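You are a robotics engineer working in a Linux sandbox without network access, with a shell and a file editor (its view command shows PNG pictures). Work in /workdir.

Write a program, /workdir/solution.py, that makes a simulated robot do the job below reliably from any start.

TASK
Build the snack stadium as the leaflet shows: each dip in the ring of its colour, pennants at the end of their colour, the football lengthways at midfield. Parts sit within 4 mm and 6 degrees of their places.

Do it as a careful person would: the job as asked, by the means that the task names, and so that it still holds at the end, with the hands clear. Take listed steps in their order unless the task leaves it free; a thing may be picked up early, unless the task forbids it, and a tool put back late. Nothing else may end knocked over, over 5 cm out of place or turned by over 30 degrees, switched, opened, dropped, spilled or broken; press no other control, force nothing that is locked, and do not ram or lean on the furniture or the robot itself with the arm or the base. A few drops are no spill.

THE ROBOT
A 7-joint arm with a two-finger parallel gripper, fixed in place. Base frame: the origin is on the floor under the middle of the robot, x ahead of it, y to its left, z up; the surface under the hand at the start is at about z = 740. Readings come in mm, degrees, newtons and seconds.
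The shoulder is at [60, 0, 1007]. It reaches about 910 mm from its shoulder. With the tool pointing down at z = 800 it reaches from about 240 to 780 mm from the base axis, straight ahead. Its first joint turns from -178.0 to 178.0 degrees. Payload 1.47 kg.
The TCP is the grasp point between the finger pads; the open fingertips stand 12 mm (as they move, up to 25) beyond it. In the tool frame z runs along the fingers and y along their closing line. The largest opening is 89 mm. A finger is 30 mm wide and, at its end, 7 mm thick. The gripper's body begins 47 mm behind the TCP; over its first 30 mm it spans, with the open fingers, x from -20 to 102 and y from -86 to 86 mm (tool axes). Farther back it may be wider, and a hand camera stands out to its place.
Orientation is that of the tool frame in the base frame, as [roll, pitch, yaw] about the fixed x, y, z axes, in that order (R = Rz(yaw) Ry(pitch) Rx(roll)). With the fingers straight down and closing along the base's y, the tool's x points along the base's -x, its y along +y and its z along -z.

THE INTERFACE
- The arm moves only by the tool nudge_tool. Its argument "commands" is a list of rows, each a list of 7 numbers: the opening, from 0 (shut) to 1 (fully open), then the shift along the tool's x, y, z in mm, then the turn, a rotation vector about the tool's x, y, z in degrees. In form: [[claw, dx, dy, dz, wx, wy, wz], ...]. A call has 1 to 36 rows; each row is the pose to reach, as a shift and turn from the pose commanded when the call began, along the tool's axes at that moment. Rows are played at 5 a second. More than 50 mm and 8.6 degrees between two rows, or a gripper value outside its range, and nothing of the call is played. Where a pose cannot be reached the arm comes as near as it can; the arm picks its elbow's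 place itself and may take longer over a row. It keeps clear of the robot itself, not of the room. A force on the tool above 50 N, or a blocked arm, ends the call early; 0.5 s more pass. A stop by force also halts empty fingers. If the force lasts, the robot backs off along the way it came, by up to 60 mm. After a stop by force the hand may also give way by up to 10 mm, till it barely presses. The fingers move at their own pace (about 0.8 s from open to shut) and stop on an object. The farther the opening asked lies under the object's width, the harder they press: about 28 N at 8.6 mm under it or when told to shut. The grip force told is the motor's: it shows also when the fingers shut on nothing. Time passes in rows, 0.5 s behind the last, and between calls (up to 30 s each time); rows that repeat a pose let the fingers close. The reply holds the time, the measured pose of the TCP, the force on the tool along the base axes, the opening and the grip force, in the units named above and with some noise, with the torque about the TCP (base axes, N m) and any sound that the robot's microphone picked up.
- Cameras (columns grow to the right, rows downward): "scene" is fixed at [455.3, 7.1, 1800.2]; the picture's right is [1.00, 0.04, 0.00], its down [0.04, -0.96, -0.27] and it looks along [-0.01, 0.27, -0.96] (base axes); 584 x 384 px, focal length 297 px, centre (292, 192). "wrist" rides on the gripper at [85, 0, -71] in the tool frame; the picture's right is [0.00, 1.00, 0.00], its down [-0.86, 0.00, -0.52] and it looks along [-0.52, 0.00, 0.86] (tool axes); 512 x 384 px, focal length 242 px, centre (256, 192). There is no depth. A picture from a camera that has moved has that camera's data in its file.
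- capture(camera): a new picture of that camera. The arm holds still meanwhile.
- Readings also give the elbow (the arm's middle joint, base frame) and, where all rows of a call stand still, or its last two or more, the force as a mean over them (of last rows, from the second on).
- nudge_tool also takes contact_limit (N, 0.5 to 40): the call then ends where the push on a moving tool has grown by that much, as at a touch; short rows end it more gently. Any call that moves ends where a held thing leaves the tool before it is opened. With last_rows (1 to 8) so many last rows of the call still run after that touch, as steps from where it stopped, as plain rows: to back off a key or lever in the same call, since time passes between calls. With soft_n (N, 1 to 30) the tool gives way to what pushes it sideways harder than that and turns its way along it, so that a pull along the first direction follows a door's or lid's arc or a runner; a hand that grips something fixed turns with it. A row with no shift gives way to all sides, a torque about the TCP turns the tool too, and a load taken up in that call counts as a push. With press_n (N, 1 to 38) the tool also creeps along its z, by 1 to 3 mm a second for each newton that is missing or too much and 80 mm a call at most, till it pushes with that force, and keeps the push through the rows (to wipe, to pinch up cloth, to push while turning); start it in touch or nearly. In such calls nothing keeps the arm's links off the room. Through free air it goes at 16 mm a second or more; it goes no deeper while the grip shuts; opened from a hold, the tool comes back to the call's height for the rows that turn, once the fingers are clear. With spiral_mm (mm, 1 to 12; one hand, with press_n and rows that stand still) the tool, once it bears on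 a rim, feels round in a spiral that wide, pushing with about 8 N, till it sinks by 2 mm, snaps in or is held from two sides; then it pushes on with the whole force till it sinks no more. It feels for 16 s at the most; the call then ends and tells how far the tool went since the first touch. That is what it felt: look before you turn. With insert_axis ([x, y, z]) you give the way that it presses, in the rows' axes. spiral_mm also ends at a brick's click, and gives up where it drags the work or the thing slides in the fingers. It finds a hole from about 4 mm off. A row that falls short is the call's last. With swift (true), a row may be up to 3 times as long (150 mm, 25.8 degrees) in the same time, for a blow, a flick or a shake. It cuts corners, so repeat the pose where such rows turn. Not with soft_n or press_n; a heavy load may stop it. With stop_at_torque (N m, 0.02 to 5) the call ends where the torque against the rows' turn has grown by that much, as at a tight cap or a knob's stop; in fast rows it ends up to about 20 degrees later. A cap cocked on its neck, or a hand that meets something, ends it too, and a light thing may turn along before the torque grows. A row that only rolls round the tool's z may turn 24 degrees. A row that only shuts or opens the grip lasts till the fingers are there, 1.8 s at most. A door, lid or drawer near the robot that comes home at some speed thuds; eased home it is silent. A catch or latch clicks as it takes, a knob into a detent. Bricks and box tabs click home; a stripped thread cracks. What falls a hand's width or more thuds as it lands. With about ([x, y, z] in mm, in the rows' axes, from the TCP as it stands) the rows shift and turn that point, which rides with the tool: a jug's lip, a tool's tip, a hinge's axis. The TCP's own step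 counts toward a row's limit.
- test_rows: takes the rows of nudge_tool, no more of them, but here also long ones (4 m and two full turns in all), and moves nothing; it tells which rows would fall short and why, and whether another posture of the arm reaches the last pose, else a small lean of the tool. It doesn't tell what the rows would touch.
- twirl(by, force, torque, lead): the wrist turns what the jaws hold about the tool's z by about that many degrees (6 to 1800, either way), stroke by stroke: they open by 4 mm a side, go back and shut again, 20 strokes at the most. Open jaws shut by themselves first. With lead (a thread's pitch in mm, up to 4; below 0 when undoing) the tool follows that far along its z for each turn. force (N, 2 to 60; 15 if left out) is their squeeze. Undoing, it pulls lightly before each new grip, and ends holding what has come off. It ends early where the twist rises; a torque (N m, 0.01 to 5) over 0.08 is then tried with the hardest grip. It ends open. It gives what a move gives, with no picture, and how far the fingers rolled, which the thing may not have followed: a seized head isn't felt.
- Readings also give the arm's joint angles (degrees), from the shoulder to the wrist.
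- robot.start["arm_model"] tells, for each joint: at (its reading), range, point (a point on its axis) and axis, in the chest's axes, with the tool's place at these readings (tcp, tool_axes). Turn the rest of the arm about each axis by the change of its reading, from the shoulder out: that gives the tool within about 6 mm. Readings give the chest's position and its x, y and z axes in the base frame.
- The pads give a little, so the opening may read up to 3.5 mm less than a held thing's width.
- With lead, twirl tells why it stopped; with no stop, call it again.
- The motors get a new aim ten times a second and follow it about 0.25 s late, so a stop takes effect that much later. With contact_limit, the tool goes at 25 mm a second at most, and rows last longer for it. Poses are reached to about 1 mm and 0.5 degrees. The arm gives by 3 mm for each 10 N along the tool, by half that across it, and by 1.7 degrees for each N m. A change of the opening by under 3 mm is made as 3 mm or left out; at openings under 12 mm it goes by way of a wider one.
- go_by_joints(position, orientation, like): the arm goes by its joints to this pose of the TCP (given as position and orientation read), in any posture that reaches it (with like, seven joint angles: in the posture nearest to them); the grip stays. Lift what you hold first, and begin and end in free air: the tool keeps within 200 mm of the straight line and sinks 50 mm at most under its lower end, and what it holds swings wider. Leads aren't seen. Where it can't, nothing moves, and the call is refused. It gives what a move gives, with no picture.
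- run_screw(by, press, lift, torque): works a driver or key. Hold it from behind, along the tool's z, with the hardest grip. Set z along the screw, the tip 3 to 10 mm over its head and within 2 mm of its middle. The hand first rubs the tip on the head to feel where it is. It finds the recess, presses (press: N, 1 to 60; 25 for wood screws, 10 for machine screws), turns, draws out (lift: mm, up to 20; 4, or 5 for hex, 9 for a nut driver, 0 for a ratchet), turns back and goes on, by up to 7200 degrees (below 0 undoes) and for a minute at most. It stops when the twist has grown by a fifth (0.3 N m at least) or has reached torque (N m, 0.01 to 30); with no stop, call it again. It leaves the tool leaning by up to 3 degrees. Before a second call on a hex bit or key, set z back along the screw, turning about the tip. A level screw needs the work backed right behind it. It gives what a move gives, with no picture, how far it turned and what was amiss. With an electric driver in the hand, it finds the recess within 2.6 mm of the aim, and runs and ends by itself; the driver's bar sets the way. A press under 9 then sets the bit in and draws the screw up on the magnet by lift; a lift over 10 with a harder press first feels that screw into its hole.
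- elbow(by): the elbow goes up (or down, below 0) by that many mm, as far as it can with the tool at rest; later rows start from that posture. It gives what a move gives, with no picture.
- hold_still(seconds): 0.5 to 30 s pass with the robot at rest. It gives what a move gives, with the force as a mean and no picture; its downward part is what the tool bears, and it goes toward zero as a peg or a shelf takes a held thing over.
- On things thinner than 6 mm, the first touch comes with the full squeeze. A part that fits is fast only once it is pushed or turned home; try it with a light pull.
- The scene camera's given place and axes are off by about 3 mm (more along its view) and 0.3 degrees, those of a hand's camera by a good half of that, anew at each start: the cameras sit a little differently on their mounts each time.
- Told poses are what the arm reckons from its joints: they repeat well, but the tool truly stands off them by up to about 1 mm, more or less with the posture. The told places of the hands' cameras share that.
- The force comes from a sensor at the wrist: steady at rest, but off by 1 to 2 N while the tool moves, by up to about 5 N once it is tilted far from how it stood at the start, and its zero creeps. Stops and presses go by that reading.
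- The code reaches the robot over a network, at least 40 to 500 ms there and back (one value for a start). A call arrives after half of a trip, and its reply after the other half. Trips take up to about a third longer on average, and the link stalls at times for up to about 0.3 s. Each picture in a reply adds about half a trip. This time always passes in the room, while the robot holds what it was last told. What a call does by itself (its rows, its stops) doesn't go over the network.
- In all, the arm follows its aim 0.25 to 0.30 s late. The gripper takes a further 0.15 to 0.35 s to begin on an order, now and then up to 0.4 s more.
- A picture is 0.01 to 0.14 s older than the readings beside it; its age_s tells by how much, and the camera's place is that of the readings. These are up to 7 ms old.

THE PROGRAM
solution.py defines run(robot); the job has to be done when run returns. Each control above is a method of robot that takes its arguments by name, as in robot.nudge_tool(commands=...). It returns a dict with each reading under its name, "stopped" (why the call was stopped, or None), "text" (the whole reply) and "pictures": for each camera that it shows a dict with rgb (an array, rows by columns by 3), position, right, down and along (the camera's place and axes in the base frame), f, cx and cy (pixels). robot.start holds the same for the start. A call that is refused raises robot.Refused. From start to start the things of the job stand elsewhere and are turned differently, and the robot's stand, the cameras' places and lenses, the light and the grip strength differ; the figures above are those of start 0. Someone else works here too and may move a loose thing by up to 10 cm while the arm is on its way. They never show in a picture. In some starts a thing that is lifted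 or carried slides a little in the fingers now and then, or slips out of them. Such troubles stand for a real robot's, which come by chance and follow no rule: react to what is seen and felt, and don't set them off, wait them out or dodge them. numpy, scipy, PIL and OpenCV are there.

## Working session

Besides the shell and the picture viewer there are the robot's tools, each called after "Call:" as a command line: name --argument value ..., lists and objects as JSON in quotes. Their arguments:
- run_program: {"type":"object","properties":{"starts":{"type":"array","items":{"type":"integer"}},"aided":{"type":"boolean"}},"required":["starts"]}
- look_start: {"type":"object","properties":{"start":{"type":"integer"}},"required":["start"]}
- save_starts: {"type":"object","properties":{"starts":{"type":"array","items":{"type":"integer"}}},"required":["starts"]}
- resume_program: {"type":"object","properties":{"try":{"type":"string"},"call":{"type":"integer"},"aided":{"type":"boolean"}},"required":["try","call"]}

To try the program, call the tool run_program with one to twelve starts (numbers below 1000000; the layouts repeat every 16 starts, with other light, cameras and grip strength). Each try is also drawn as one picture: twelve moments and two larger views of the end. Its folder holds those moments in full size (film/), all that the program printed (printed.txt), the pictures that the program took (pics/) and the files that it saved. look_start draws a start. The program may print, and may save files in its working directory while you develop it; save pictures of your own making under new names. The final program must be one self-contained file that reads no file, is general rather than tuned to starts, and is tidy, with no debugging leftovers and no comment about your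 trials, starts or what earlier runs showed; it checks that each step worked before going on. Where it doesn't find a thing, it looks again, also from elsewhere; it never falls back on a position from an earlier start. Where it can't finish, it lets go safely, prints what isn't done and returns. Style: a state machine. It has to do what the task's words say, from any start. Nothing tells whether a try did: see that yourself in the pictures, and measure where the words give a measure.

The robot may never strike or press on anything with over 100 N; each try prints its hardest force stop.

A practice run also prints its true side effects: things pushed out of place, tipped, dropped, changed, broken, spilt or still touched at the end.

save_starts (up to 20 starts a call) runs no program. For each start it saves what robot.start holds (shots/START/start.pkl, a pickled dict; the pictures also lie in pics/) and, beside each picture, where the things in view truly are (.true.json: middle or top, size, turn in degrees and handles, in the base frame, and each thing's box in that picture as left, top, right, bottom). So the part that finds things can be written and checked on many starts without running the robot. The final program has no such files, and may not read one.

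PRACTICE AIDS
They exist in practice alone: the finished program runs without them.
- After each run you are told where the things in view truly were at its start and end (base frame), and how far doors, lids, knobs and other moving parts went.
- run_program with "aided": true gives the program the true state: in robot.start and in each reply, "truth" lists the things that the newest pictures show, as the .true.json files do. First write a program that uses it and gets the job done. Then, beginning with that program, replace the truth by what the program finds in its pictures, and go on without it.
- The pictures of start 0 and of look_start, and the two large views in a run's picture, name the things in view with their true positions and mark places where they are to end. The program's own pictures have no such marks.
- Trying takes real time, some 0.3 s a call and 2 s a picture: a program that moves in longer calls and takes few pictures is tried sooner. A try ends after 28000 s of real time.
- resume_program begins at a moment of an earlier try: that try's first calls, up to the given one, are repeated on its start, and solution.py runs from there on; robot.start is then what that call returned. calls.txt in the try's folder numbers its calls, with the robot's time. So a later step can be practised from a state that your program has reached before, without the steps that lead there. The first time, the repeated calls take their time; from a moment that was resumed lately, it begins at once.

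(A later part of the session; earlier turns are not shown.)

Call:
run_program --starts '[82,83,84,85,86,87,88,89,90,91,92,93]'

```text
start 82: the program ran to its end; ended at 1485 s after 734 calls; force stops 0; side effects: none; picture: runs/060_start82/film.png
truly, at the start (base frame, mm): stadium field middle [378.0, 293.0, 761.0], turned -45.0 degrees; corner tower middle [114.0, 342.0, 778.0], turned -26.0 degrees; corner tower middle [186.0, 409.0, 778.0], turned -151.0 degrees; corner tower middle [322.0, 619.0, 778.0], turned 30.0 degrees; corner tower middle [391.0, 576.0, 778.0], turned 78.0 degrees; long stadium wall middle [169.0, 474.0, 777.0], turned 46.0 degrees; long stadium wall middle [140.0, 502.0, 777.0], turned 46.0 degrees; short stadium wall middle [112.0, 530.0, 777.0], turned 46.0 degrees; short stadium wall middle [83.0, 558.0, 777.0], turned 46.0 degrees; salsa dip middle [528.0, 123.0, 758.0], turned -40.0 degrees; guacamole dip middle [444.0, 42.0, 758.0], turned -32.0 degrees; queso dip middle [599.0, 84.0, 758.0], turned -53.0 degrees; sour cream dip middle [524.0, -14.0, 758.0], turned -19.0 degrees; goal post middle [599.0, 215.0, 792.0], turned 154.0 degrees; goal post middle [584.0, 373.0, 792.0], turned 4.0 degrees; scoreboard middle [782.0, 156.0, 767.0], turned -48.0 degrees
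truly, at the end (base frame, mm): stadium field middle [378.0, 294.0, 761.0], turned -45.0 degrees; corner tower middle [195.0, 322.0, 789.0], turned -136.0 degrees; corner tower middle [350.0, 477.0, 789.0], turned 136.0 degrees; corner tower middle [407.0, 110.0, 789.0], turned 46.0 degrees; corner tower middle [562.0, 265.0, 789.0], turned 45.0 degrees; long stadium wall middle [300.0, 216.0, 781.0], turned -45.0 degrees; long stadium wall middle [456.0, 371.0, 781.0], turned -45.0 degrees; short stadium wall middle [484.0, 187.0, 781.0], turned 45.0 degrees; short stadium wall middle [272.0, 399.0, 781.0], turned 45.0 degrees; salsa dip middle [388.0, 390.0, 770.0], turned -1.0 degrees; guacamole dip middle [475.0, 303.0, 770.0], turned 9.0 degrees; queso dip middle [283.0, 286.0, 770.0], turned 3.0 degrees; sour cream dip middle [370.0, 198.0, 770.0], turned 18.0 degrees; goal post middle [458.0, 214.0, 804.0], turned 135.0 degrees; goal post middle [298.0, 373.0, 804.0], turned -45.0 degrees; scoreboard middle [457.0, 370.0, 823.0], turned -45.0 degrees
Interrupted in CARRY: stopped in row 19: the held thing left the tool; the commanded pose is now the measured one
The snack stadium is built.

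start 83: the program ran to its end; ended at 1270 s after 610 calls; force stops 0; side effects: none; picture: runs/060_start83/film.png
truly, at the start (base frame, mm): stadium field middle [343.0, 400.0, 761.0], turned -45.0 degrees; corner tower middle [87.0, 438.0, 778.0], turned -43.0 degrees; corner tower middle [169.0, 546.0, 778.0], turned -145.0 degrees; corner tower middle [128.0, 483.0, 778.0], turned 111.0 degrees; corner tower middle [222.0, 590.0, 778.0], turned -7.0 degrees; long stadium wall middle [151.0, 636.0, 777.0], turned 43.0 degrees; long stadium wall middle [124.0, 666.0, 777.0], turned 43.0 degrees; short stadium wall middle [97.0, 695.0, 777.0], turned 43.0 degrees; short stadium wall middle [70.0, 725.0, 777.0], turned 43.0 degrees; salsa dip middle [477.0, 202.0, 758.0], turned -45.0 degrees; guacamole dip middle [417.0, 154.0, 758.0], turned 160.0 degrees; queso dip middle [528.0, 151.0, 758.0], turned -46.0 degrees; sour cream dip middle [460.0, 90.0, 758.0], turned 51.0 degrees; goal post middle [526.0, 461.0, 792.0], turned 32.0 degrees; goal post middle [598.0, 335.0, 792.0], turned -59.0 degrees; scoreboard middle [533.0, 246.0, 767.0], turned -30.0 degrees
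truly, at the end (base frame, mm): stadium field middle [343.0, 400.0, 761.0], turned -45.0 degrees; corner tower middle [527.0, 372.0, 789.0], turned -45.0 degrees; corner tower middle [371.0, 216.0, 789.0], turned -134.0 degrees; corner tower middle [159.0, 428.0, 789.0], turned 45.0 degrees; corner tower middle [315.0, 584.0, 789.0], turned -46.0 degrees; long stadium wall middle [264.0, 322.0, 781.0], turned 135.0 degrees; long stadium wall middle [420.0, 477.0, 781.0], turned 135.0 degrees; short stadium wall middle [448.0, 294.0, 781.0], turned 45.0 degrees; short stadium wall middle [236.0, 506.0, 781.0], turned 45.0 degrees; salsa dip middle [352.0, 496.0, 770.0], turned -18.0 degrees; guacamole dip middle [440.0, 408.0, 770.0], turned -158.0 degrees; queso dip middle [247.0, 392.0, 770.0], turned -6.0 degrees; sour cream dip middle [335.0, 303.0, 770.0], turned 106.0 degrees; goal post middle [263.0, 479.0, 804.0], turned -45.0 degrees; goal post middle [423.0, 319.0, 804.0], turned -45.0 degrees; scoreboard middle [420.0, 478.0, 823.0], turned 135.0 degrees
Interrupted in CARRY: stopped in row 19: the held thing left the tool; the commanded pose is now the measured one
The snack stadium is built.

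start 84: the program ran to its end; ended at 2985 s after 1386 calls; force stops 0; side effects: none; picture: runs/060_start84/film.png
truly, at the start (base frame, mm): stadium field middle [427.0, -68.0, 761.0], turned -89.0 degrees; corner tower middle [304.0, 145.0, 778.0], turned -96.0 degrees; corner tower middle [598.0, 214.0, 778.0], turned -97.0 degrees; corner tower middle [428.0, 189.0, 778.0], turned -147.0 degrees; corner tower middle [617.0, -39.0, 778.0], turned -159.0 degrees; long stadium wall middle [417.0, 249.0, 777.0], turned 0.0 degrees; long stadium wall middle [417.0, 289.0, 777.0], turned 0.0 degrees; short stadium wall middle [417.0, 329.0, 777.0], turned 0.0 degrees; short stadium wall middle [417.0, 369.0, 777.0], turned 0.0 degrees; salsa dip middle [435.0, -287.0, 758.0], turned -92.0 degrees; guacamole dip middle [319.0, -289.0, 758.0], turned 93.0 degrees; queso dip middle [383.0, -360.0, 758.0], turned -92.0 degrees; sour cream dip middle [292.0, -372.0, 758.0], turned 10.0 degrees; goal post middle [628.0, -377.0, 792.0], turned -146.0 degrees; goal post middle [600.0, -252.0, 792.0], turned 156.0 degrees; scoreboard middle [449.0, -391.0, 767.0], turned -85.0 degrees
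truly, at the end (base frame, mm): stadium field middle [428.0, -69.0, 761.0], turned -89.0 degrees; corner tower middle [316.0, 80.0, 789.0], turned -89.0 degrees; corner tower middle [319.0, -220.0, 789.0], turned -88.0 degrees; corner tower middle [536.0, 82.0, 789.0], turned -179.0 degrees; corner tower middle [539.0, -218.0, 789.0], turned -179.0 degrees; long stadium wall middle [322.0, 249.0, 776.0], turned 0.0 degrees; long stadium wall middle [317.0, -70.0, 781.0], turned -89.0 degrees; short stadium wall middle [537.0, -107.0, 781.0], turned -89.0 degrees; short stadium wall middle [425.0, 81.0, 781.0], turned 1.0 degrees; salsa dip middle [502.0, -6.0, 770.0], turned -27.0 degrees; guacamole dip middle [503.0, -131.0, 770.0], turned 146.0 degrees; queso dip middle [354.0, -8.0, 770.0], turned -67.0 degrees; sour cream dip middle [355.0, -131.0, 770.0], turned -132.0 degrees; goal post middle [429.0, -182.0, 804.0], turned -89.0 degrees; goal post middle [426.0, 44.0, 804.0], turned -89.0 degrees; scoreboard middle [449.0, -391.0, 767.0], turned -85.0 degrees
Interrupted in CARRY: stopped in row 11: the held thing left the tool; the commanded pose is now the measured one
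Interrupted in CARRY: stopped in row 12: the held thing left the tool; the commanded pose is now the measured one
Interrupted in CARRY: stopped in row 6: the held thing left the tool; the commanded pose is now the measured one
Interrupted in CARRY: stopped in row 11: the held thing left the tool; the commanded pose is now the measured one
Not done: the short wall at (150, 0) on the board
Not done: the scoreboard at (0, 110) on the board
Not done: the blue pennant at (-150, 110) on the board
Not done: the orange pennant at (150, 110) on the board
Not done: the orange pennant at (150, -110) on the board
Not done: the blue pennant at (-150, -110) on the board

start 85: the program ran to its end; ended at 1140 s after 522 calls; force stops 0; side effects: none; picture: runs/060_start85/film.png
truly, at the start (base frame, mm): stadium field middle [308.0, 364.0, 761.0], turned -45.0 degrees; corner tower middle [44.0, 457.0, 778.0], turned 93.0 degrees; corner tower middle [115.0, 489.0, 778.0], turned -43.0 degrees; corner tower middle [220.0, 574.0, 778.0], turned 120.0 degrees; corner tower middle [345.0, 587.0, 778.0], turned -77.0 degrees; long stadium wall middle [143.0, 632.0, 777.0], turned 43.0 degrees; long stadium wall middle [116.0, 661.0, 777.0], turned 43.0 degrees; short stadium wall middle [89.0, 690.0, 777.0], turned 43.0 degrees; short stadium wall middle [61.0, 719.0, 777.0], turned 43.0 degrees; salsa dip middle [458.0, 193.0, 758.0], turned 21.0 degrees; guacamole dip middle [381.0, 133.0, 758.0], turned -35.0 degrees; queso dip middle [558.0, 133.0, 758.0], turned 38.0 degrees; sour cream dip middle [495.0, 82.0, 758.0], turned -75.0 degrees; goal post middle [449.0, 485.0, 792.0], turned 10.0 degrees; goal post middle [569.0, 371.0, 792.0], turned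 137.0 degrees; scoreboard middle [655.0, 80.0, 767.0], turned -30.0 degrees
truly, at the end (base frame, mm): stadium field middle [308.0, 364.0, 761.0], turned -45.0 degrees; corner tower middle [336.0, 180.0, 789.0], turned 44.0 degrees; corner tower middle [492.0, 336.0, 789.0], turned -45.0 degrees; corner tower middle [279.0, 548.0, 789.0], turned 135.0 degrees; corner tower middle [124.0, 392.0, 789.0], turned -46.0 degrees; long stadium wall middle [230.0, 286.0, 781.0], turned 135.0 degrees; long stadium wall middle [386.0, 441.0, 781.0], turned 135.0 degrees; short stadium wall middle [414.0, 258.0, 781.0], turned 45.0 degrees; short stadium wall middle [202.0, 469.0, 781.0], turned 45.0 degrees; salsa dip middle [317.0, 461.0, 770.0], turned 84.0 degrees; guacamole dip middle [405.0, 373.0, 770.0], turned 44.0 degrees; queso dip middle [212.0, 356.0, 770.0], turned 102.0 degrees; sour cream dip middle [300.0, 268.0, 770.0], turned -41.0 degrees; goal post middle [228.0, 443.0, 804.0], turned -45.0 degrees; goal post middle [387.0, 284.0, 804.0], turned 135.0 degrees; scoreboard middle [385.0, 442.0, 823.0], turned 135.0 degrees
The snack stadium is built.

start 86: the program ran to its end; ended at 1038 s after 525 calls; force stops 0; side effects: none; picture: runs/060_start86/film.png
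truly, at the start (base frame, mm): stadium field middle [449.0, 364.0, 761.0], turned -45.0 degrees; corner tower middle [54.0, 574.0, 778.0], turned 52.0 degrees; corner tower middle [257.0, 483.0, 778.0], turned 130.0 degrees; corner tower middle [494.0, 610.0, 778.0], turned 171.0 degrees; corner tower middle [330.0, 554.0, 778.0], turned 1.0 degrees; long stadium wall middle [256.0, 572.0, 777.0], turned 42.0 degrees; long stadium wall middle [229.0, 601.0, 777.0], turned 42.0 degrees; short stadium wall middle [202.0, 631.0, 777.0], turned 42.0 degrees; short stadium wall middle [175.0, 660.0, 777.0], turned 42.0 degrees; salsa dip middle [602.0, 172.0, 758.0], turned -44.0 degrees; guacamole dip middle [456.0, 92.0, 758.0], turned -74.0 degrees; queso dip middle [642.0, 99.0, 758.0], turned -32.0 degrees; sour cream dip middle [548.0, 65.0, 758.0], turned -49.0 degrees; goal post middle [831.0, 299.0, 792.0], turned 158.0 degrees; goal post middle [679.0, 306.0, 792.0], turned 136.0 degrees; scoreboard middle [665.0, 186.0, 767.0], turned -46.0 degrees
truly, at the end (base frame, mm): stadium field middle [449.0, 364.0, 761.0], turned -45.0 degrees; corner tower middle [477.0, 180.0, 789.0], turned 45.0 degrees; corner tower middle [265.0, 393.0, 789.0], turned 135.0 degrees; corner tower middle [633.0, 336.0, 789.0], turned 135.0 degrees; corner tower middle [421.0, 548.0, 789.0], turned -45.0 degrees; long stadium wall middle [371.0, 286.0, 781.0], turned -45.0 degrees; long stadium wall middle [526.0, 442.0, 781.0], turned -45.0 degrees; short stadium wall middle [343.0, 469.0, 781.0], turned 45.0 degrees; short stadium wall middle [554.0, 258.0, 781.0], turned 45.0 degrees; salsa dip middle [458.0, 461.0, 770.0], turned -46.0 degrees; guacamole dip middle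 [546.0, 374.0, 770.0], turned -43.0 degrees; queso dip middle [353.0, 355.0, 770.0], turned -64.0 degrees; sour cream dip middle [441.0, 268.0, 770.0], turned -21.0 degrees; goal post middle [529.0, 284.0, 804.0], turned 135.0 degrees; goal post middle [369.0, 444.0, 804.0], turned 135.0 degrees; scoreboard middle [526.0, 442.0, 823.0], turned -45.0 degrees
The snack stadium is built.

start 87: the program ran to its end; ended at 1304 s after 526 calls; force stops 0; side effects: none; picture: runs/060_start87/film.png
truly, at the start (base frame, mm): stadium field middle [548.0, 92.0, 761.0], turned -170.0 degrees; corner tower middle [436.0, 324.0, 778.0], turned -58.0 degrees; corner tower middle [621.0, 301.0, 778.0], turned 41.0 degrees; corner tower middle [512.0, 290.0, 778.0], turned -115.0 degrees; corner tower middle [383.0, 419.0, 778.0], turned 138.0 degrees; long stadium wall middle [566.0, 375.0, 777.0], turned 2.0 degrees; long stadium wall middle [564.0, 415.0, 777.0], turned 2.0 degrees; short stadium wall middle [563.0, 455.0, 777.0], turned 2.0 degrees; short stadium wall middle [561.0, 495.0, 777.0], turned 2.0 degrees; salsa dip middle [487.0, -128.0, 758.0], turned -76.0 degrees; guacamole dip middle [394.0, -122.0, 758.0], turned 0.0 degrees; queso dip middle [493.0, -260.0, 758.0], turned -105.0 degrees; sour cream dip middle [414.0, -238.0, 758.0], turned -162.0 degrees; goal post middle [604.0, -107.0, 792.0], turned -98.0 degrees; goal post middle [690.0, -150.0, 792.0], turned -43.0 degrees; scoreboard middle [829.0, -184.0, 767.0], turned 179.0 degrees
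truly, at the end (base frame, mm): stadium field middle [548.0, 92.0, 761.0], turned -170.0 degrees; corner tower middle [381.0, 174.0, 789.0], turned -171.0 degrees; corner tower middle [715.0, 11.0, 789.0], turned 10.0 degrees; corner tower middle [677.0, 227.0, 789.0], turned -170.0 degrees; corner tower middle [420.0, -42.0, 789.0], turned 11.0 degrees; long stadium wall middle [567.0, -16.0, 781.0], turned 10.0 degrees; long stadium wall middle [529.0, 200.0, 781.0], turned 10.0 degrees; short stadium wall middle [400.0, 65.0, 781.0], turned 100.0 degrees; short stadium wall middle [696.0, 118.0, 781.0], turned 100.0 degrees; salsa dip middle [623.0, 30.0, 770.0], turned -53.0 degrees; guacamole dip middle [500.0, 9.0, 770.0], turned 7.0 degrees; queso dip middle [597.0, 177.0, 770.0], turned -23.0 degrees; sour cream dip middle [474.0, 154.0, 770.0], turned -108.0 degrees; goal post middle [437.0, 73.0, 804.0], turned 10.0 degrees; goal post middle [659.0, 112.0, 804.0], turned 10.0 degrees; scoreboard middle [568.0, -16.0, 823.0], turned -170.0 degrees
The snack stadium is built.

start 88: the program ran to its end; ended at 1101 s after 527 calls; force stops 0; side effects: none; picture: runs/060_start88/film.png
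truly, at the start (base frame, mm): stadium field middle [335.0, 340.0, 761.0], turned -41.0 degrees; corner tower middle [91.0, 405.0, 778.0], turned 97.0 degrees; corner tower middle [166.0, 481.0, 778.0], turned -52.0 degrees; corner tower middle [360.0, 594.0, 778.0], turned -94.0 degrees; corner tower middle [469.0, 486.0, 778.0], turned 100.0 degrees; long stadium wall middle [161.0, 568.0, 777.0], turned 37.0 degrees; long stadium wall middle [137.0, 600.0, 777.0], turned 37.0 degrees; short stadium wall middle [113.0, 632.0, 777.0], turned 37.0 degrees; short stadium wall middle [89.0, 664.0, 777.0], turned 37.0 degrees; salsa dip middle [501.0, 160.0, 758.0], turned 105.0 degrees; guacamole dip middle [400.0, 61.0, 758.0], turned -74.0 degrees; queso dip middle [545.0, 74.0, 758.0], turned -44.0 degrees; sour cream dip middle [455.0, -3.0, 758.0], turned -127.0 degrees; goal post middle [567.0, 244.0, 792.0], turned 5.0 degrees; goal post middle [658.0, 321.0, 792.0], turned -82.0 degrees; scoreboard middle [627.0, 153.0, 767.0], turned -59.0 degrees
truly, at the end (base frame, mm): stadium field middle [335.0, 340.0, 761.0], turned -41.0 degrees; corner tower middle [520.0, 323.0, 789.0], turned 49.0 degrees; corner tower middle [374.0, 158.0, 789.0], turned -41.0 degrees; corner tower middle [150.0, 357.0, 789.0], turned -133.0 degrees; corner tower middle [296.0, 522.0, 789.0], turned 138.0 degrees; long stadium wall middle [262.0, 257.0, 781.0], turned 139.0 degrees; long stadium wall middle [408.0, 422.0, 781.0], turned 139.0 degrees; short stadium wall middle [446.0, 241.0, 781.0], turned 49.0 degrees; short stadium wall middle [222.0, 439.0, 781.0], turned 49.0 degrees; salsa dip middle [338.0, 437.0, 770.0], turned 154.0 degrees; guacamole dip middle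 [431.0, 355.0, 770.0], turned -38.0 degrees; queso dip middle [240.0, 326.0, 770.0], turned 6.0 degrees; sour cream dip middle [333.0, 244.0, 770.0], turned -78.0 degrees; goal post middle [419.0, 265.0, 804.0], turned -41.0 degrees; goal post middle [250.0, 415.0, 804.0], turned -41.0 degrees; scoreboard middle [407.0, 423.0, 823.0], turned 139.0 degrees
The snack stadium is built.

start 89: the program ran to its end; ended at 1054 s after 526 calls; force stops 0; side effects: none; picture: runs/060_start89/film.png
truly, at the start (base frame, mm): stadium field middle [405.0, 21.0, 761.0], turned -90.0 degrees; corner tower middle [320.0, 259.0, 778.0], turned -164.0 degrees; corner tower middle [410.0, 261.0, 778.0], turned 5.0 degrees; corner tower middle [665.0, 293.0, 778.0], turned -77.0 degrees; corner tower middle [573.0, 236.0, 778.0], turned -124.0 degrees; long stadium wall middle [395.0, 335.0, 777.0], turned -10.0 degrees; long stadium wall middle [401.0, 375.0, 777.0], turned -10.0 degrees; short stadium wall middle [408.0, 414.0, 777.0], turned -10.0 degrees; short stadium wall middle [415.0, 453.0, 777.0], turned -10.0 degrees; salsa dip middle [376.0, -197.0, 758.0], turned -96.0 degrees; guacamole dip middle [303.0, -193.0, 758.0], turned -87.0 degrees; queso dip middle [383.0, -267.0, 758.0], turned -1.0 degrees; sour cream dip middle [277.0, -282.0, 758.0], turned -95.0 degrees; goal post middle [591.0, -41.0, 792.0], turned 113.0 degrees; goal post middle [619.0, -267.0, 792.0], turned 80.0 degrees; scoreboard middle [598.0, -137.0, 767.0], turned -91.0 degrees
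truly, at the end (base frame, mm): stadium field middle [405.0, 21.0, 761.0], turned -90.0 degrees; corner tower middle [516.0, -129.0, 789.0], turned -179.0 degrees; corner tower middle [296.0, -130.0, 789.0], turned 0.0 degrees; corner tower middle [294.0, 170.0, 789.0], turned -90.0 degrees; corner tower middle [514.0, 171.0, 789.0], turned -180.0 degrees; long stadium wall middle [515.0, 21.0, 781.0], turned 90.0 degrees; long stadium wall middle [295.0, 20.0, 781.0], turned 90.0 degrees; short stadium wall middle [405.0, -130.0, 781.0], turned 0.0 degrees; short stadium wall middle [404.0, 170.0, 781.0], turned 0.0 degrees; salsa dip middle [480.0, 83.0, 770.0], turned -34.0 degrees; guacamole dip middle [480.0, -41.0, 770.0], turned -10.0 degrees; queso dip middle [332.0, 82.0, 770.0], turned 90.0 degrees; sour cream dip middle [332.0, -42.0, 770.0], turned -49.0 degrees; goal post middle [404.0, 133.0, 804.0], turned 90.0 degrees; goal post middle [406.0, -92.0, 804.0], turned 91.0 degrees; scoreboard middle [515.0, 22.0, 823.0], turned 90.0 degrees
The snack stadium is built.

start 90: the program ran to its end; ended at 1098 s after 524 calls; force stops 0; side effects: none; picture: runs/060_start90/film.png
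truly, at the start (base frame, mm): stadium field middle [343.0, 400.0, 761.0], turned -45.0 degrees; corner tower middle [153.0, 502.0, 778.0], turned -34.0 degrees; corner tower middle [155.0, 349.0, 778.0], turned -16.0 degrees; corner tower middle [303.0, 657.0, 778.0], turned 26.0 degrees; corner tower middle [467.0, 559.0, 778.0], turned 14.0 degrees; long stadium wall middle [140.0, 618.0, 777.0], turned 53.0 degrees; long stadium wall middle [108.0, 643.0, 777.0], turned 53.0 degrees; short stadium wall middle [76.0, 667.0, 777.0], turned 53.0 degrees; short stadium wall middle [44.0, 691.0, 777.0], turned 53.0 degrees; salsa dip middle [517.0, 240.0, 758.0], turned -142.0 degrees; guacamole dip middle [419.0, 159.0, 758.0], turned -39.0 degrees; queso dip middle [560.0, 183.0, 758.0], turned -39.0 degrees; sour cream dip middle [515.0, 87.0, 758.0], turned -23.0 degrees; goal post middle [618.0, 434.0, 792.0], turned 154.0 degrees; goal post middle [518.0, 478.0, 792.0], turned 96.0 degrees; scoreboard middle [629.0, 115.0, 767.0], turned 178.0 degrees
truly, at the end (base frame, mm): stadium field middle [343.0, 400.0, 761.0], turned -45.0 degrees; corner tower middle [371.0, 215.0, 789.0], turned -45.0 degrees; corner tower middle [527.0, 371.0, 789.0], turned -45.0 degrees; corner tower middle [315.0, 584.0, 789.0], turned 45.0 degrees; corner tower middle [159.0, 428.0, 789.0], turned 45.0 degrees; long stadium wall middle [265.0, 321.0, 781.0], turned 135.0 degrees; long stadium wall middle [422.0, 477.0, 781.0], turned 135.0 degrees; short stadium wall middle [236.0, 505.0, 781.0], turned 45.0 degrees; short stadium wall middle [449.0, 293.0, 781.0], turned 45.0 degrees; salsa dip middle [352.0, 496.0, 770.0], turned -57.0 degrees; guacamole dip middle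 [439.0, 409.0, 770.0], turned 17.0 degrees; queso dip middle [247.0, 392.0, 770.0], turned 32.0 degrees; sour cream dip middle [335.0, 303.0, 770.0], turned 33.0 degrees; goal post middle [263.0, 479.0, 804.0], turned 135.0 degrees; goal post middle [423.0, 319.0, 804.0], turned 135.0 degrees; scoreboard middle [420.0, 478.0, 823.0], turned -45.0 degrees
The snack stadium is built.

start 91: the program ran to its end; ended at 1142 s after 563 calls; force stops 0; side effects: none; picture: runs/060_start91/film.png
truly, at the start (base frame, mm): stadium field middle [404.0, 336.0, 761.0], turned -41.0 degrees; corner tower middle [125.0, 399.0, 778.0], turned -145.0 degrees; corner tower middle [251.0, 508.0, 778.0], turned 88.0 degrees; corner tower middle [488.0, 549.0, 778.0], turned 73.0 degrees; corner tower middle [590.0, 444.0, 778.0], turned 164.0 degrees; long stadium wall middle [173.0, 523.0, 777.0], turned 45.0 degrees; long stadium wall middle [145.0, 551.0, 777.0], turned 45.0 degrees; short stadium wall middle [117.0, 580.0, 777.0], turned 45.0 degrees; short stadium wall middle [89.0, 608.0, 777.0], turned 45.0 degrees; salsa dip middle [541.0, 162.0, 758.0], turned -40.0 degrees; guacamole dip middle [475.0, 77.0, 758.0], turned 141.0 degrees; queso dip middle [612.0, 70.0, 758.0], turned -32.0 degrees; sour cream dip middle [533.0, 16.0, 758.0], turned 63.0 degrees; goal post middle [657.0, 368.0, 792.0], turned 12.0 degrees; goal post middle [647.0, 249.0, 792.0], turned 39.0 degrees; scoreboard middle [751.0, 306.0, 767.0], turned -69.0 degrees
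truly, at the end (base frame, mm): stadium field middle [404.0, 335.0, 761.0], turned -41.0 degrees; corner tower middle [219.0, 351.0, 789.0], turned 139.0 degrees; corner tower middle [363.0, 517.0, 789.0], turned 49.0 degrees; corner tower middle [589.0, 320.0, 789.0], turned 49.0 degrees; corner tower middle [445.0, 154.0, 789.0], turned 139.0 degrees; long stadium wall middle [331.0, 252.0, 781.0], turned -41.0 degrees; long stadium wall middle [476.0, 418.0, 781.0], turned -41.0 degrees; short stadium wall middle [290.0, 433.0, 781.0], turned 49.0 degrees; short stadium wall middle [516.0, 236.0, 781.0], turned 49.0 degrees; salsa dip middle [407.0, 433.0, 770.0], turned 39.0 degrees; guacamole dip middle [500.0, 351.0, 770.0], turned 178.0 degrees; queso dip middle [309.0, 321.0, 770.0], turned -74.0 degrees; sour cream dip middle [403.0, 239.0, 770.0], turned 100.0 degrees; goal post middle [489.0, 261.0, 804.0], turned -41.0 degrees; goal post middle [319.0, 410.0, 804.0], turned 139.0 degrees; scoreboard middle [476.0, 418.0, 823.0], turned 139.0 degrees
The snack stadium is built.

start 92: the program ran to its end; ended at 1090 s after 523 calls; force stops 0; side effects: none; picture: runs/060_start92/film.png
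truly, at the start (base frame, mm): stadium field middle [383.0, 375.0, 761.0], turned -46.0 degrees; corner tower middle [155.0, 459.0, 778.0], turned 60.0 degrees; corner tower middle [430.0, 622.0, 778.0], turned 68.0 degrees; corner tower middle [202.0, 492.0, 778.0], turned -47.0 degrees; corner tower middle [349.0, 703.0, 778.0], turned -13.0 degrees; long stadium wall middle [200.0, 596.0, 777.0], turned 46.0 degrees; long stadium wall middle [171.0, 624.0, 777.0], turned 46.0 degrees; short stadium wall middle [142.0, 651.0, 777.0], turned 46.0 degrees; short stadium wall middle [113.0, 679.0, 777.0], turned 46.0 degrees; salsa dip middle [500.0, 187.0, 758.0], turned 143.0 degrees; guacamole dip middle [448.0, 111.0, 758.0], turned -43.0 degrees; queso dip middle [572.0, 118.0, 758.0], turned -45.0 degrees; sour cream dip middle [515.0, 79.0, 758.0], turned -51.0 degrees; goal post middle [573.0, 235.0, 792.0], turned -48.0 degrees; goal post middle [611.0, 452.0, 792.0], turned 88.0 degrees; scoreboard middle [727.0, 310.0, 767.0], turned -174.0 degrees
truly, at the end (base frame, mm): stadium field middle [383.0, 375.0, 761.0], turned -46.0 degrees; corner tower middle [567.0, 345.0, 789.0], turned 44.0 degrees; corner tower middle [357.0, 559.0, 789.0], turned 44.0 degrees; corner tower middle [410.0, 191.0, 789.0], turned -45.0 degrees; corner tower middle [200.0, 405.0, 789.0], turned -46.0 degrees; long stadium wall middle [304.0, 298.0, 781.0], turned 134.0 degrees; long stadium wall middle [462.0, 452.0, 781.0], turned 134.0 degrees; short stadium wall middle [487.0, 268.0, 781.0], turned 45.0 degrees; short stadium wall middle [278.0, 482.0, 781.0], turned 45.0 degrees; salsa dip middle [394.0, 472.0, 770.0], turned -167.0 degrees; guacamole dip middle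 [480.0, 384.0, 770.0], turned -12.0 degrees; queso dip middle [287.0, 369.0, 770.0], turned 3.0 degrees; sour cream dip middle [374.0, 279.0, 770.0], turned -17.0 degrees; goal post middle [462.0, 295.0, 804.0], turned -45.0 degrees; goal post middle [304.0, 456.0, 804.0], turned 134.0 degrees; scoreboard middle [462.0, 451.0, 823.0], turned -45.0 degrees
The snack stadium is built.

start 93: the program ran to its end; ended at 1243 s after 529 calls; force stops 0; side effects: none; picture: runs/060_start93/film.png
truly, at the start (base frame, mm): stadium field middle [349.0, 329.0, 761.0], turned -45.0 degrees; corner tower middle [80.0, 386.0, 778.0], turned -46.0 degrees; corner tower middle [156.0, 450.0, 778.0], turned -45.0 degrees; corner tower middle [463.0, 477.0, 778.0], turned -152.0 degrees; corner tower middle [241.0, 523.0, 778.0], turned 101.0 degrees; long stadium wall middle [156.0, 547.0, 777.0], turned 42.0 degrees; long stadium wall middle [130.0, 576.0, 777.0], turned 42.0 degrees; short stadium wall middle [103.0, 606.0, 777.0], turned 42.0 degrees; short stadium wall middle [76.0, 636.0, 777.0], turned 42.0 degrees; salsa dip middle [503.0, 157.0, 758.0], turned -37.0 degrees; guacamole dip middle [430.0, 104.0, 758.0], turned -36.0 degrees; queso dip middle [539.0, 62.0, 758.0], turned -29.0 degrees; sour cream dip middle [481.0, -45.0, 758.0], turned -116.0 degrees; goal post middle [614.0, 336.0, 792.0], turned 66.0 degrees; goal post middle [674.0, 265.0, 792.0], turned -157.0 degrees; scoreboard middle [586.0, 107.0, 767.0], turned -46.0 degrees
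truly, at the end (base frame, mm): stadium field middle [349.0, 329.0, 761.0], turned -45.0 degrees; corner tower middle [165.0, 359.0, 789.0], turned -46.0 degrees; corner tower middle [376.0, 145.0, 789.0], turned -44.0 degrees; corner tower middle [533.0, 300.0, 789.0], turned -135.0 degrees; corner tower middle [322.0, 513.0, 789.0], turned 44.0 degrees; long stadium wall middle [271.0, 251.0, 781.0], turned 135.0 degrees; long stadium wall middle [428.0, 405.0, 781.0], turned 135.0 degrees; short stadium wall middle [453.0, 222.0, 781.0], turned 44.0 degrees; short stadium wall middle [243.0, 436.0, 781.0], turned 45.0 degrees; salsa dip middle [359.0, 426.0, 770.0], turned 44.0 degrees; guacamole dip middle [446.0, 338.0, 770.0], turned 31.0 degrees; queso dip middle [254.0, 322.0, 770.0], turned 11.0 degrees; sour cream dip middle [340.0, 233.0, 770.0], turned -63.0 degrees; goal post middle [429.0, 249.0, 804.0], turned 134.0 degrees; goal post middle [270.0, 410.0, 804.0], turned 134.0 degrees; scoreboard middle [586.0, 107.0, 767.0], turned -46.0 degrees
Not done: the scoreboard at (0, 110) on the board
Not done: the blue pennant at (-150, 110) on the board
Not done: the orange pennant at (150, 110) on the board
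Not done: the orange pennant at (150, -110) on the board
Not done: the blue pennant at (-150, -110) on the board
```

```bash
cd /workdir; tail -60 runs/060_start93/calls.txt | tr '\n' ';'; echo; ls runs/060_start93/pics | grep png | tail -40 | tr '\n' ' '
```

```text
470 1080.2 s capture;471 1080.8 s test_rows;472 1088.0 s nudge_tool;473 1090.7 s nudge_tool;474 1090.9 s capture;475 1091.5 s test_rows;476 1098.9 s nudge_tool;477 1101.6 s nudge_tool;478 1101.9 s capture;479 1102.5 s test_rows;480 1109.7 s nudge_tool;481 1112.4 s nudge_tool;482 1112.6 s capture;483 1113.2 s test_rows;484 1120.4 s nudge_tool;485 1123.2 s nudge_tool;486 1123.4 s capture;487 1124.0 s test_rows;488 1131.2 s nudge_tool;489 1133.9 s nudge_tool;490 1134.1 s capture;491 1134.8 s test_rows;492 1142.0 s nudge_tool;493 1144.8 s nudge_tool;494 1145.0 s capture;495 1145.6 s test_rows;496 1152.8 s nudge_tool;497 1155.6 s nudge_tool;498 1155.8 s capture;499 1156.5 s test_rows;500 1163.7 s nudge_tool;501 1166.5 s nudge_tool;502 1166.7 s capture;503 1167.5 s test_rows;504 1174.7 s nudge_tool;505 1177.4 s nudge_tool;506 1177.6 s capture;507 1178.3 s test_rows;508 1185.5 s nudge_tool;509 1188.3 s nudge_tool;510 1188.5 s capture;511 1189.2 s test_rows;512 1196.4 s nudge_tool;513 1199.2 s nudge_tool;514 1199.4 s capture;515 1200.1 s test_rows;516 1207.5 s nudge_tool;517 1210.2 s nudge_tool;518 1210.5 s capture;519 1211.2 s test_rows;520 1218.4 s nudge_tool;521 1221.2 s nudge_tool;522 1221.4 s capture;523 1222.1 s test_rows;524 1229.3 s nudge_tool;525 1232.1 s nudge_tool;526 1232.3 s capture;527 1239.6 s nudge_tool;528 1241.0 s go_by_joints;529 1242.6 s nudge_tool;
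417_wrist.png 420_wrist.png 423_wrist.png 427_wrist.png 430_wrist.png 440_wrist.png 443_wrist.png 447_wrist.png 451_wrist.png 456_wrist.png 460_wrist.png 464_wrist.png 468_wrist.png 472_wrist.png 477_wrist.png 481_wrist.png 485_wrist.png 489_wrist.png 493_wrist.png 498_wrist.png 502_wrist.png 505_wrist.png 509_wrist.png 513_wrist.png 516_wrist.png 521_wrist.png 525_wrist.png 529_wrist.png 533_wrist.png 537_wrist.png 542_wrist.png 546_wrist.png 550_wrist.png 554_wrist.png 558_wrist.png 562_wrist.png 567_wrist.png 571_wrist.png 575_wrist.png 579_wrist.png 
```

View /workdir/runs/060_start93/film.png

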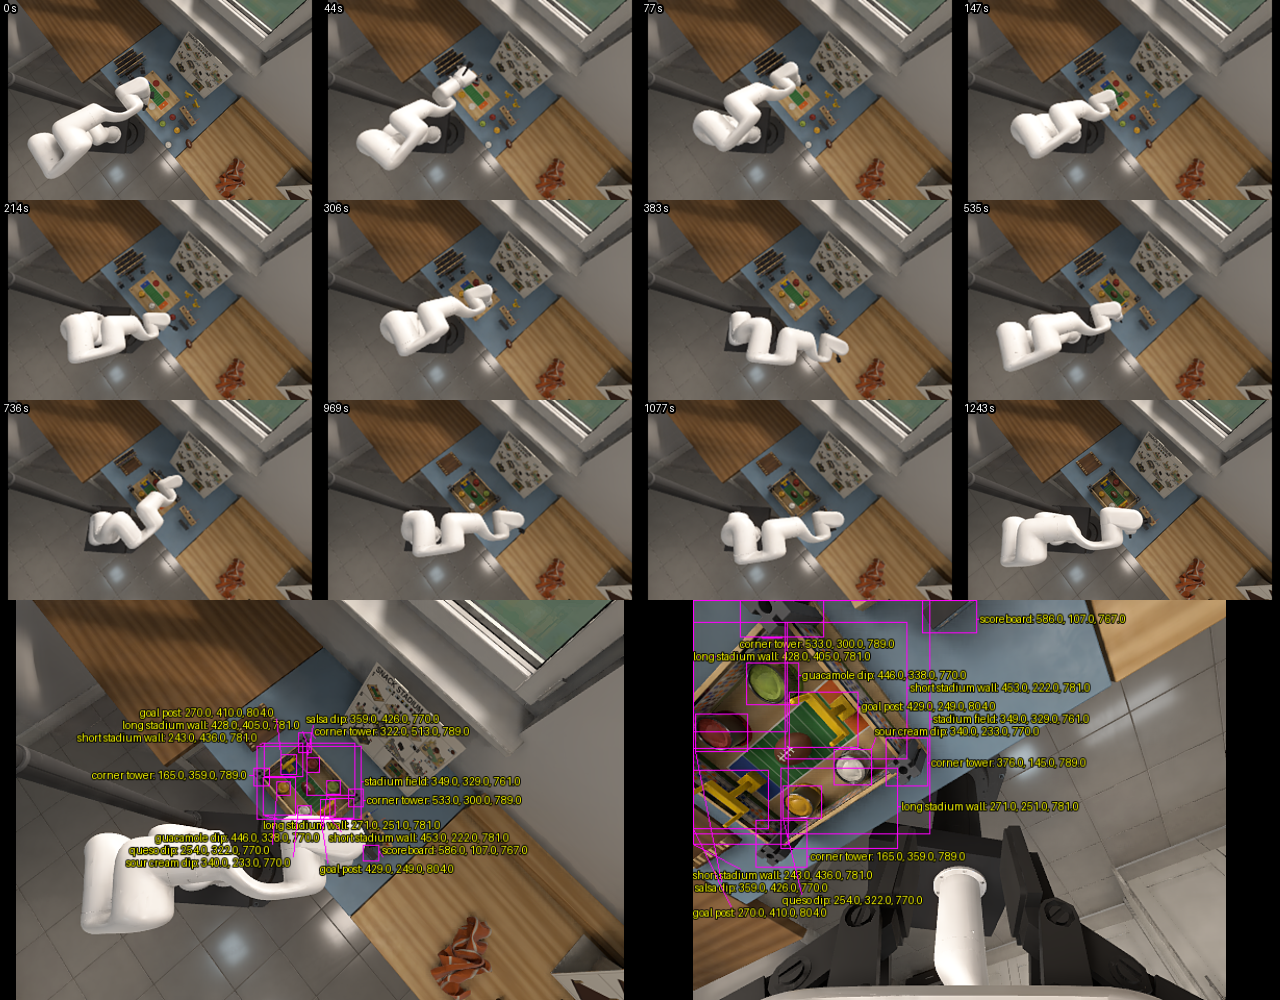

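View /workdir/runs/060_start84/film.png

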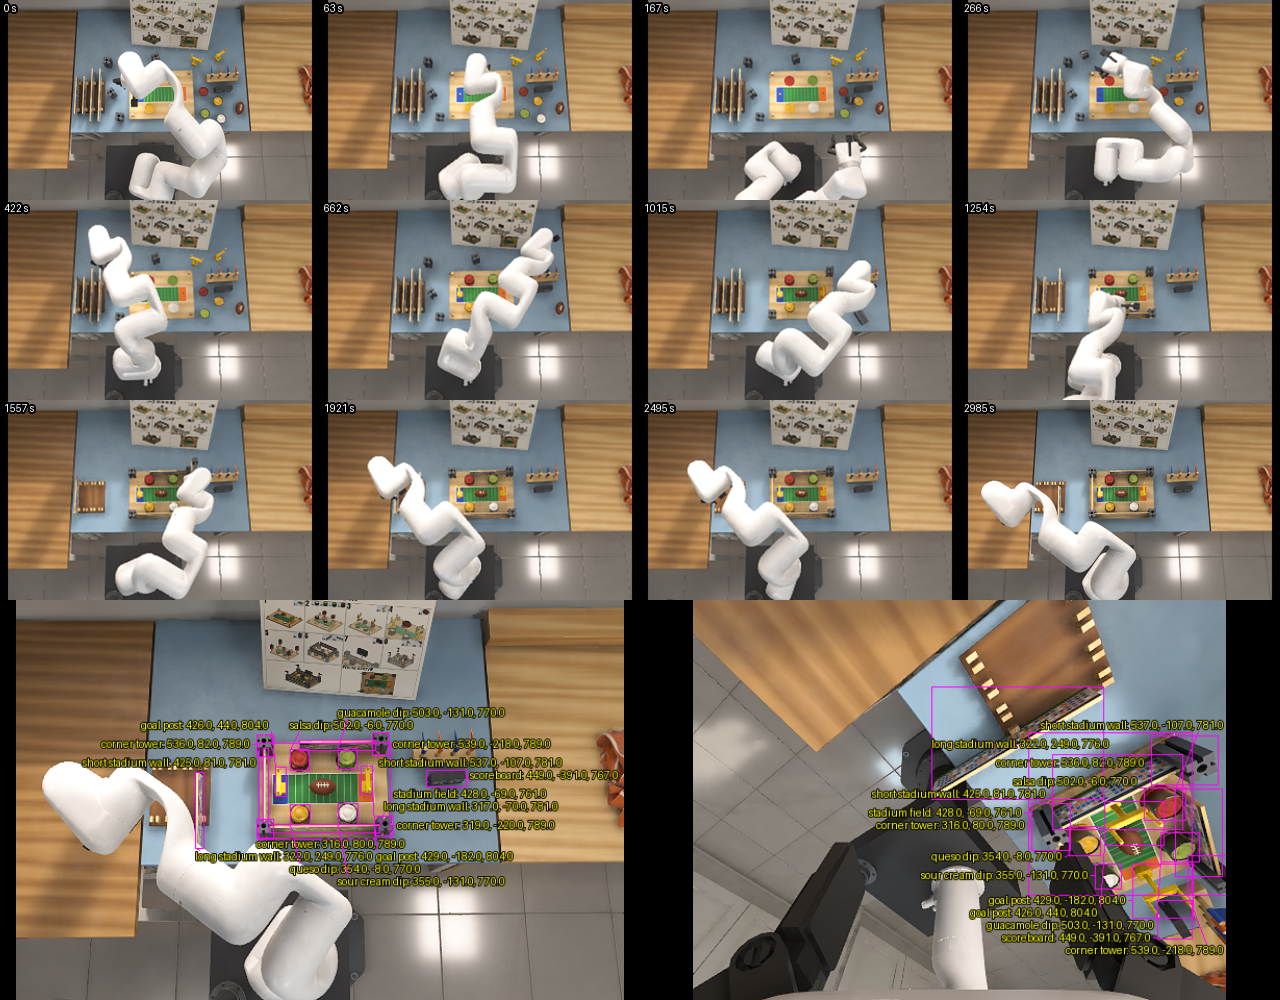

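```bash
cd /workdir; ls; wc -l src/*.py; ls runs | tail -30
```

```text
dev
pics
runs
shots
solution.py
src
start0
tmp
    13 src/_head.py
    74 src/a_geometry.py
   329 src/b_shapes.py
   308 src/c_vision.py
   136 src/d_parts.py
   112 src/e_hunt.py
   226 src/e_world.py
   169 src/f_arm.py
   227 src/g_plan.py
   664 src/h_job.py
  2258 total
053_start64
054_start51
055_start70
055_start71
055_start72
055_start73
055_start74
055_start75
055_start76
055_start77
055_start78
055_start79
055_start80
055_start81
056_start77
057_start77
058_start77
059_start77
060_start82
060_start83
060_start84
060_start85
060_start86
060_start87
060_start88
060_start89
060_start90
060_start91
060_start92
060_start93
```

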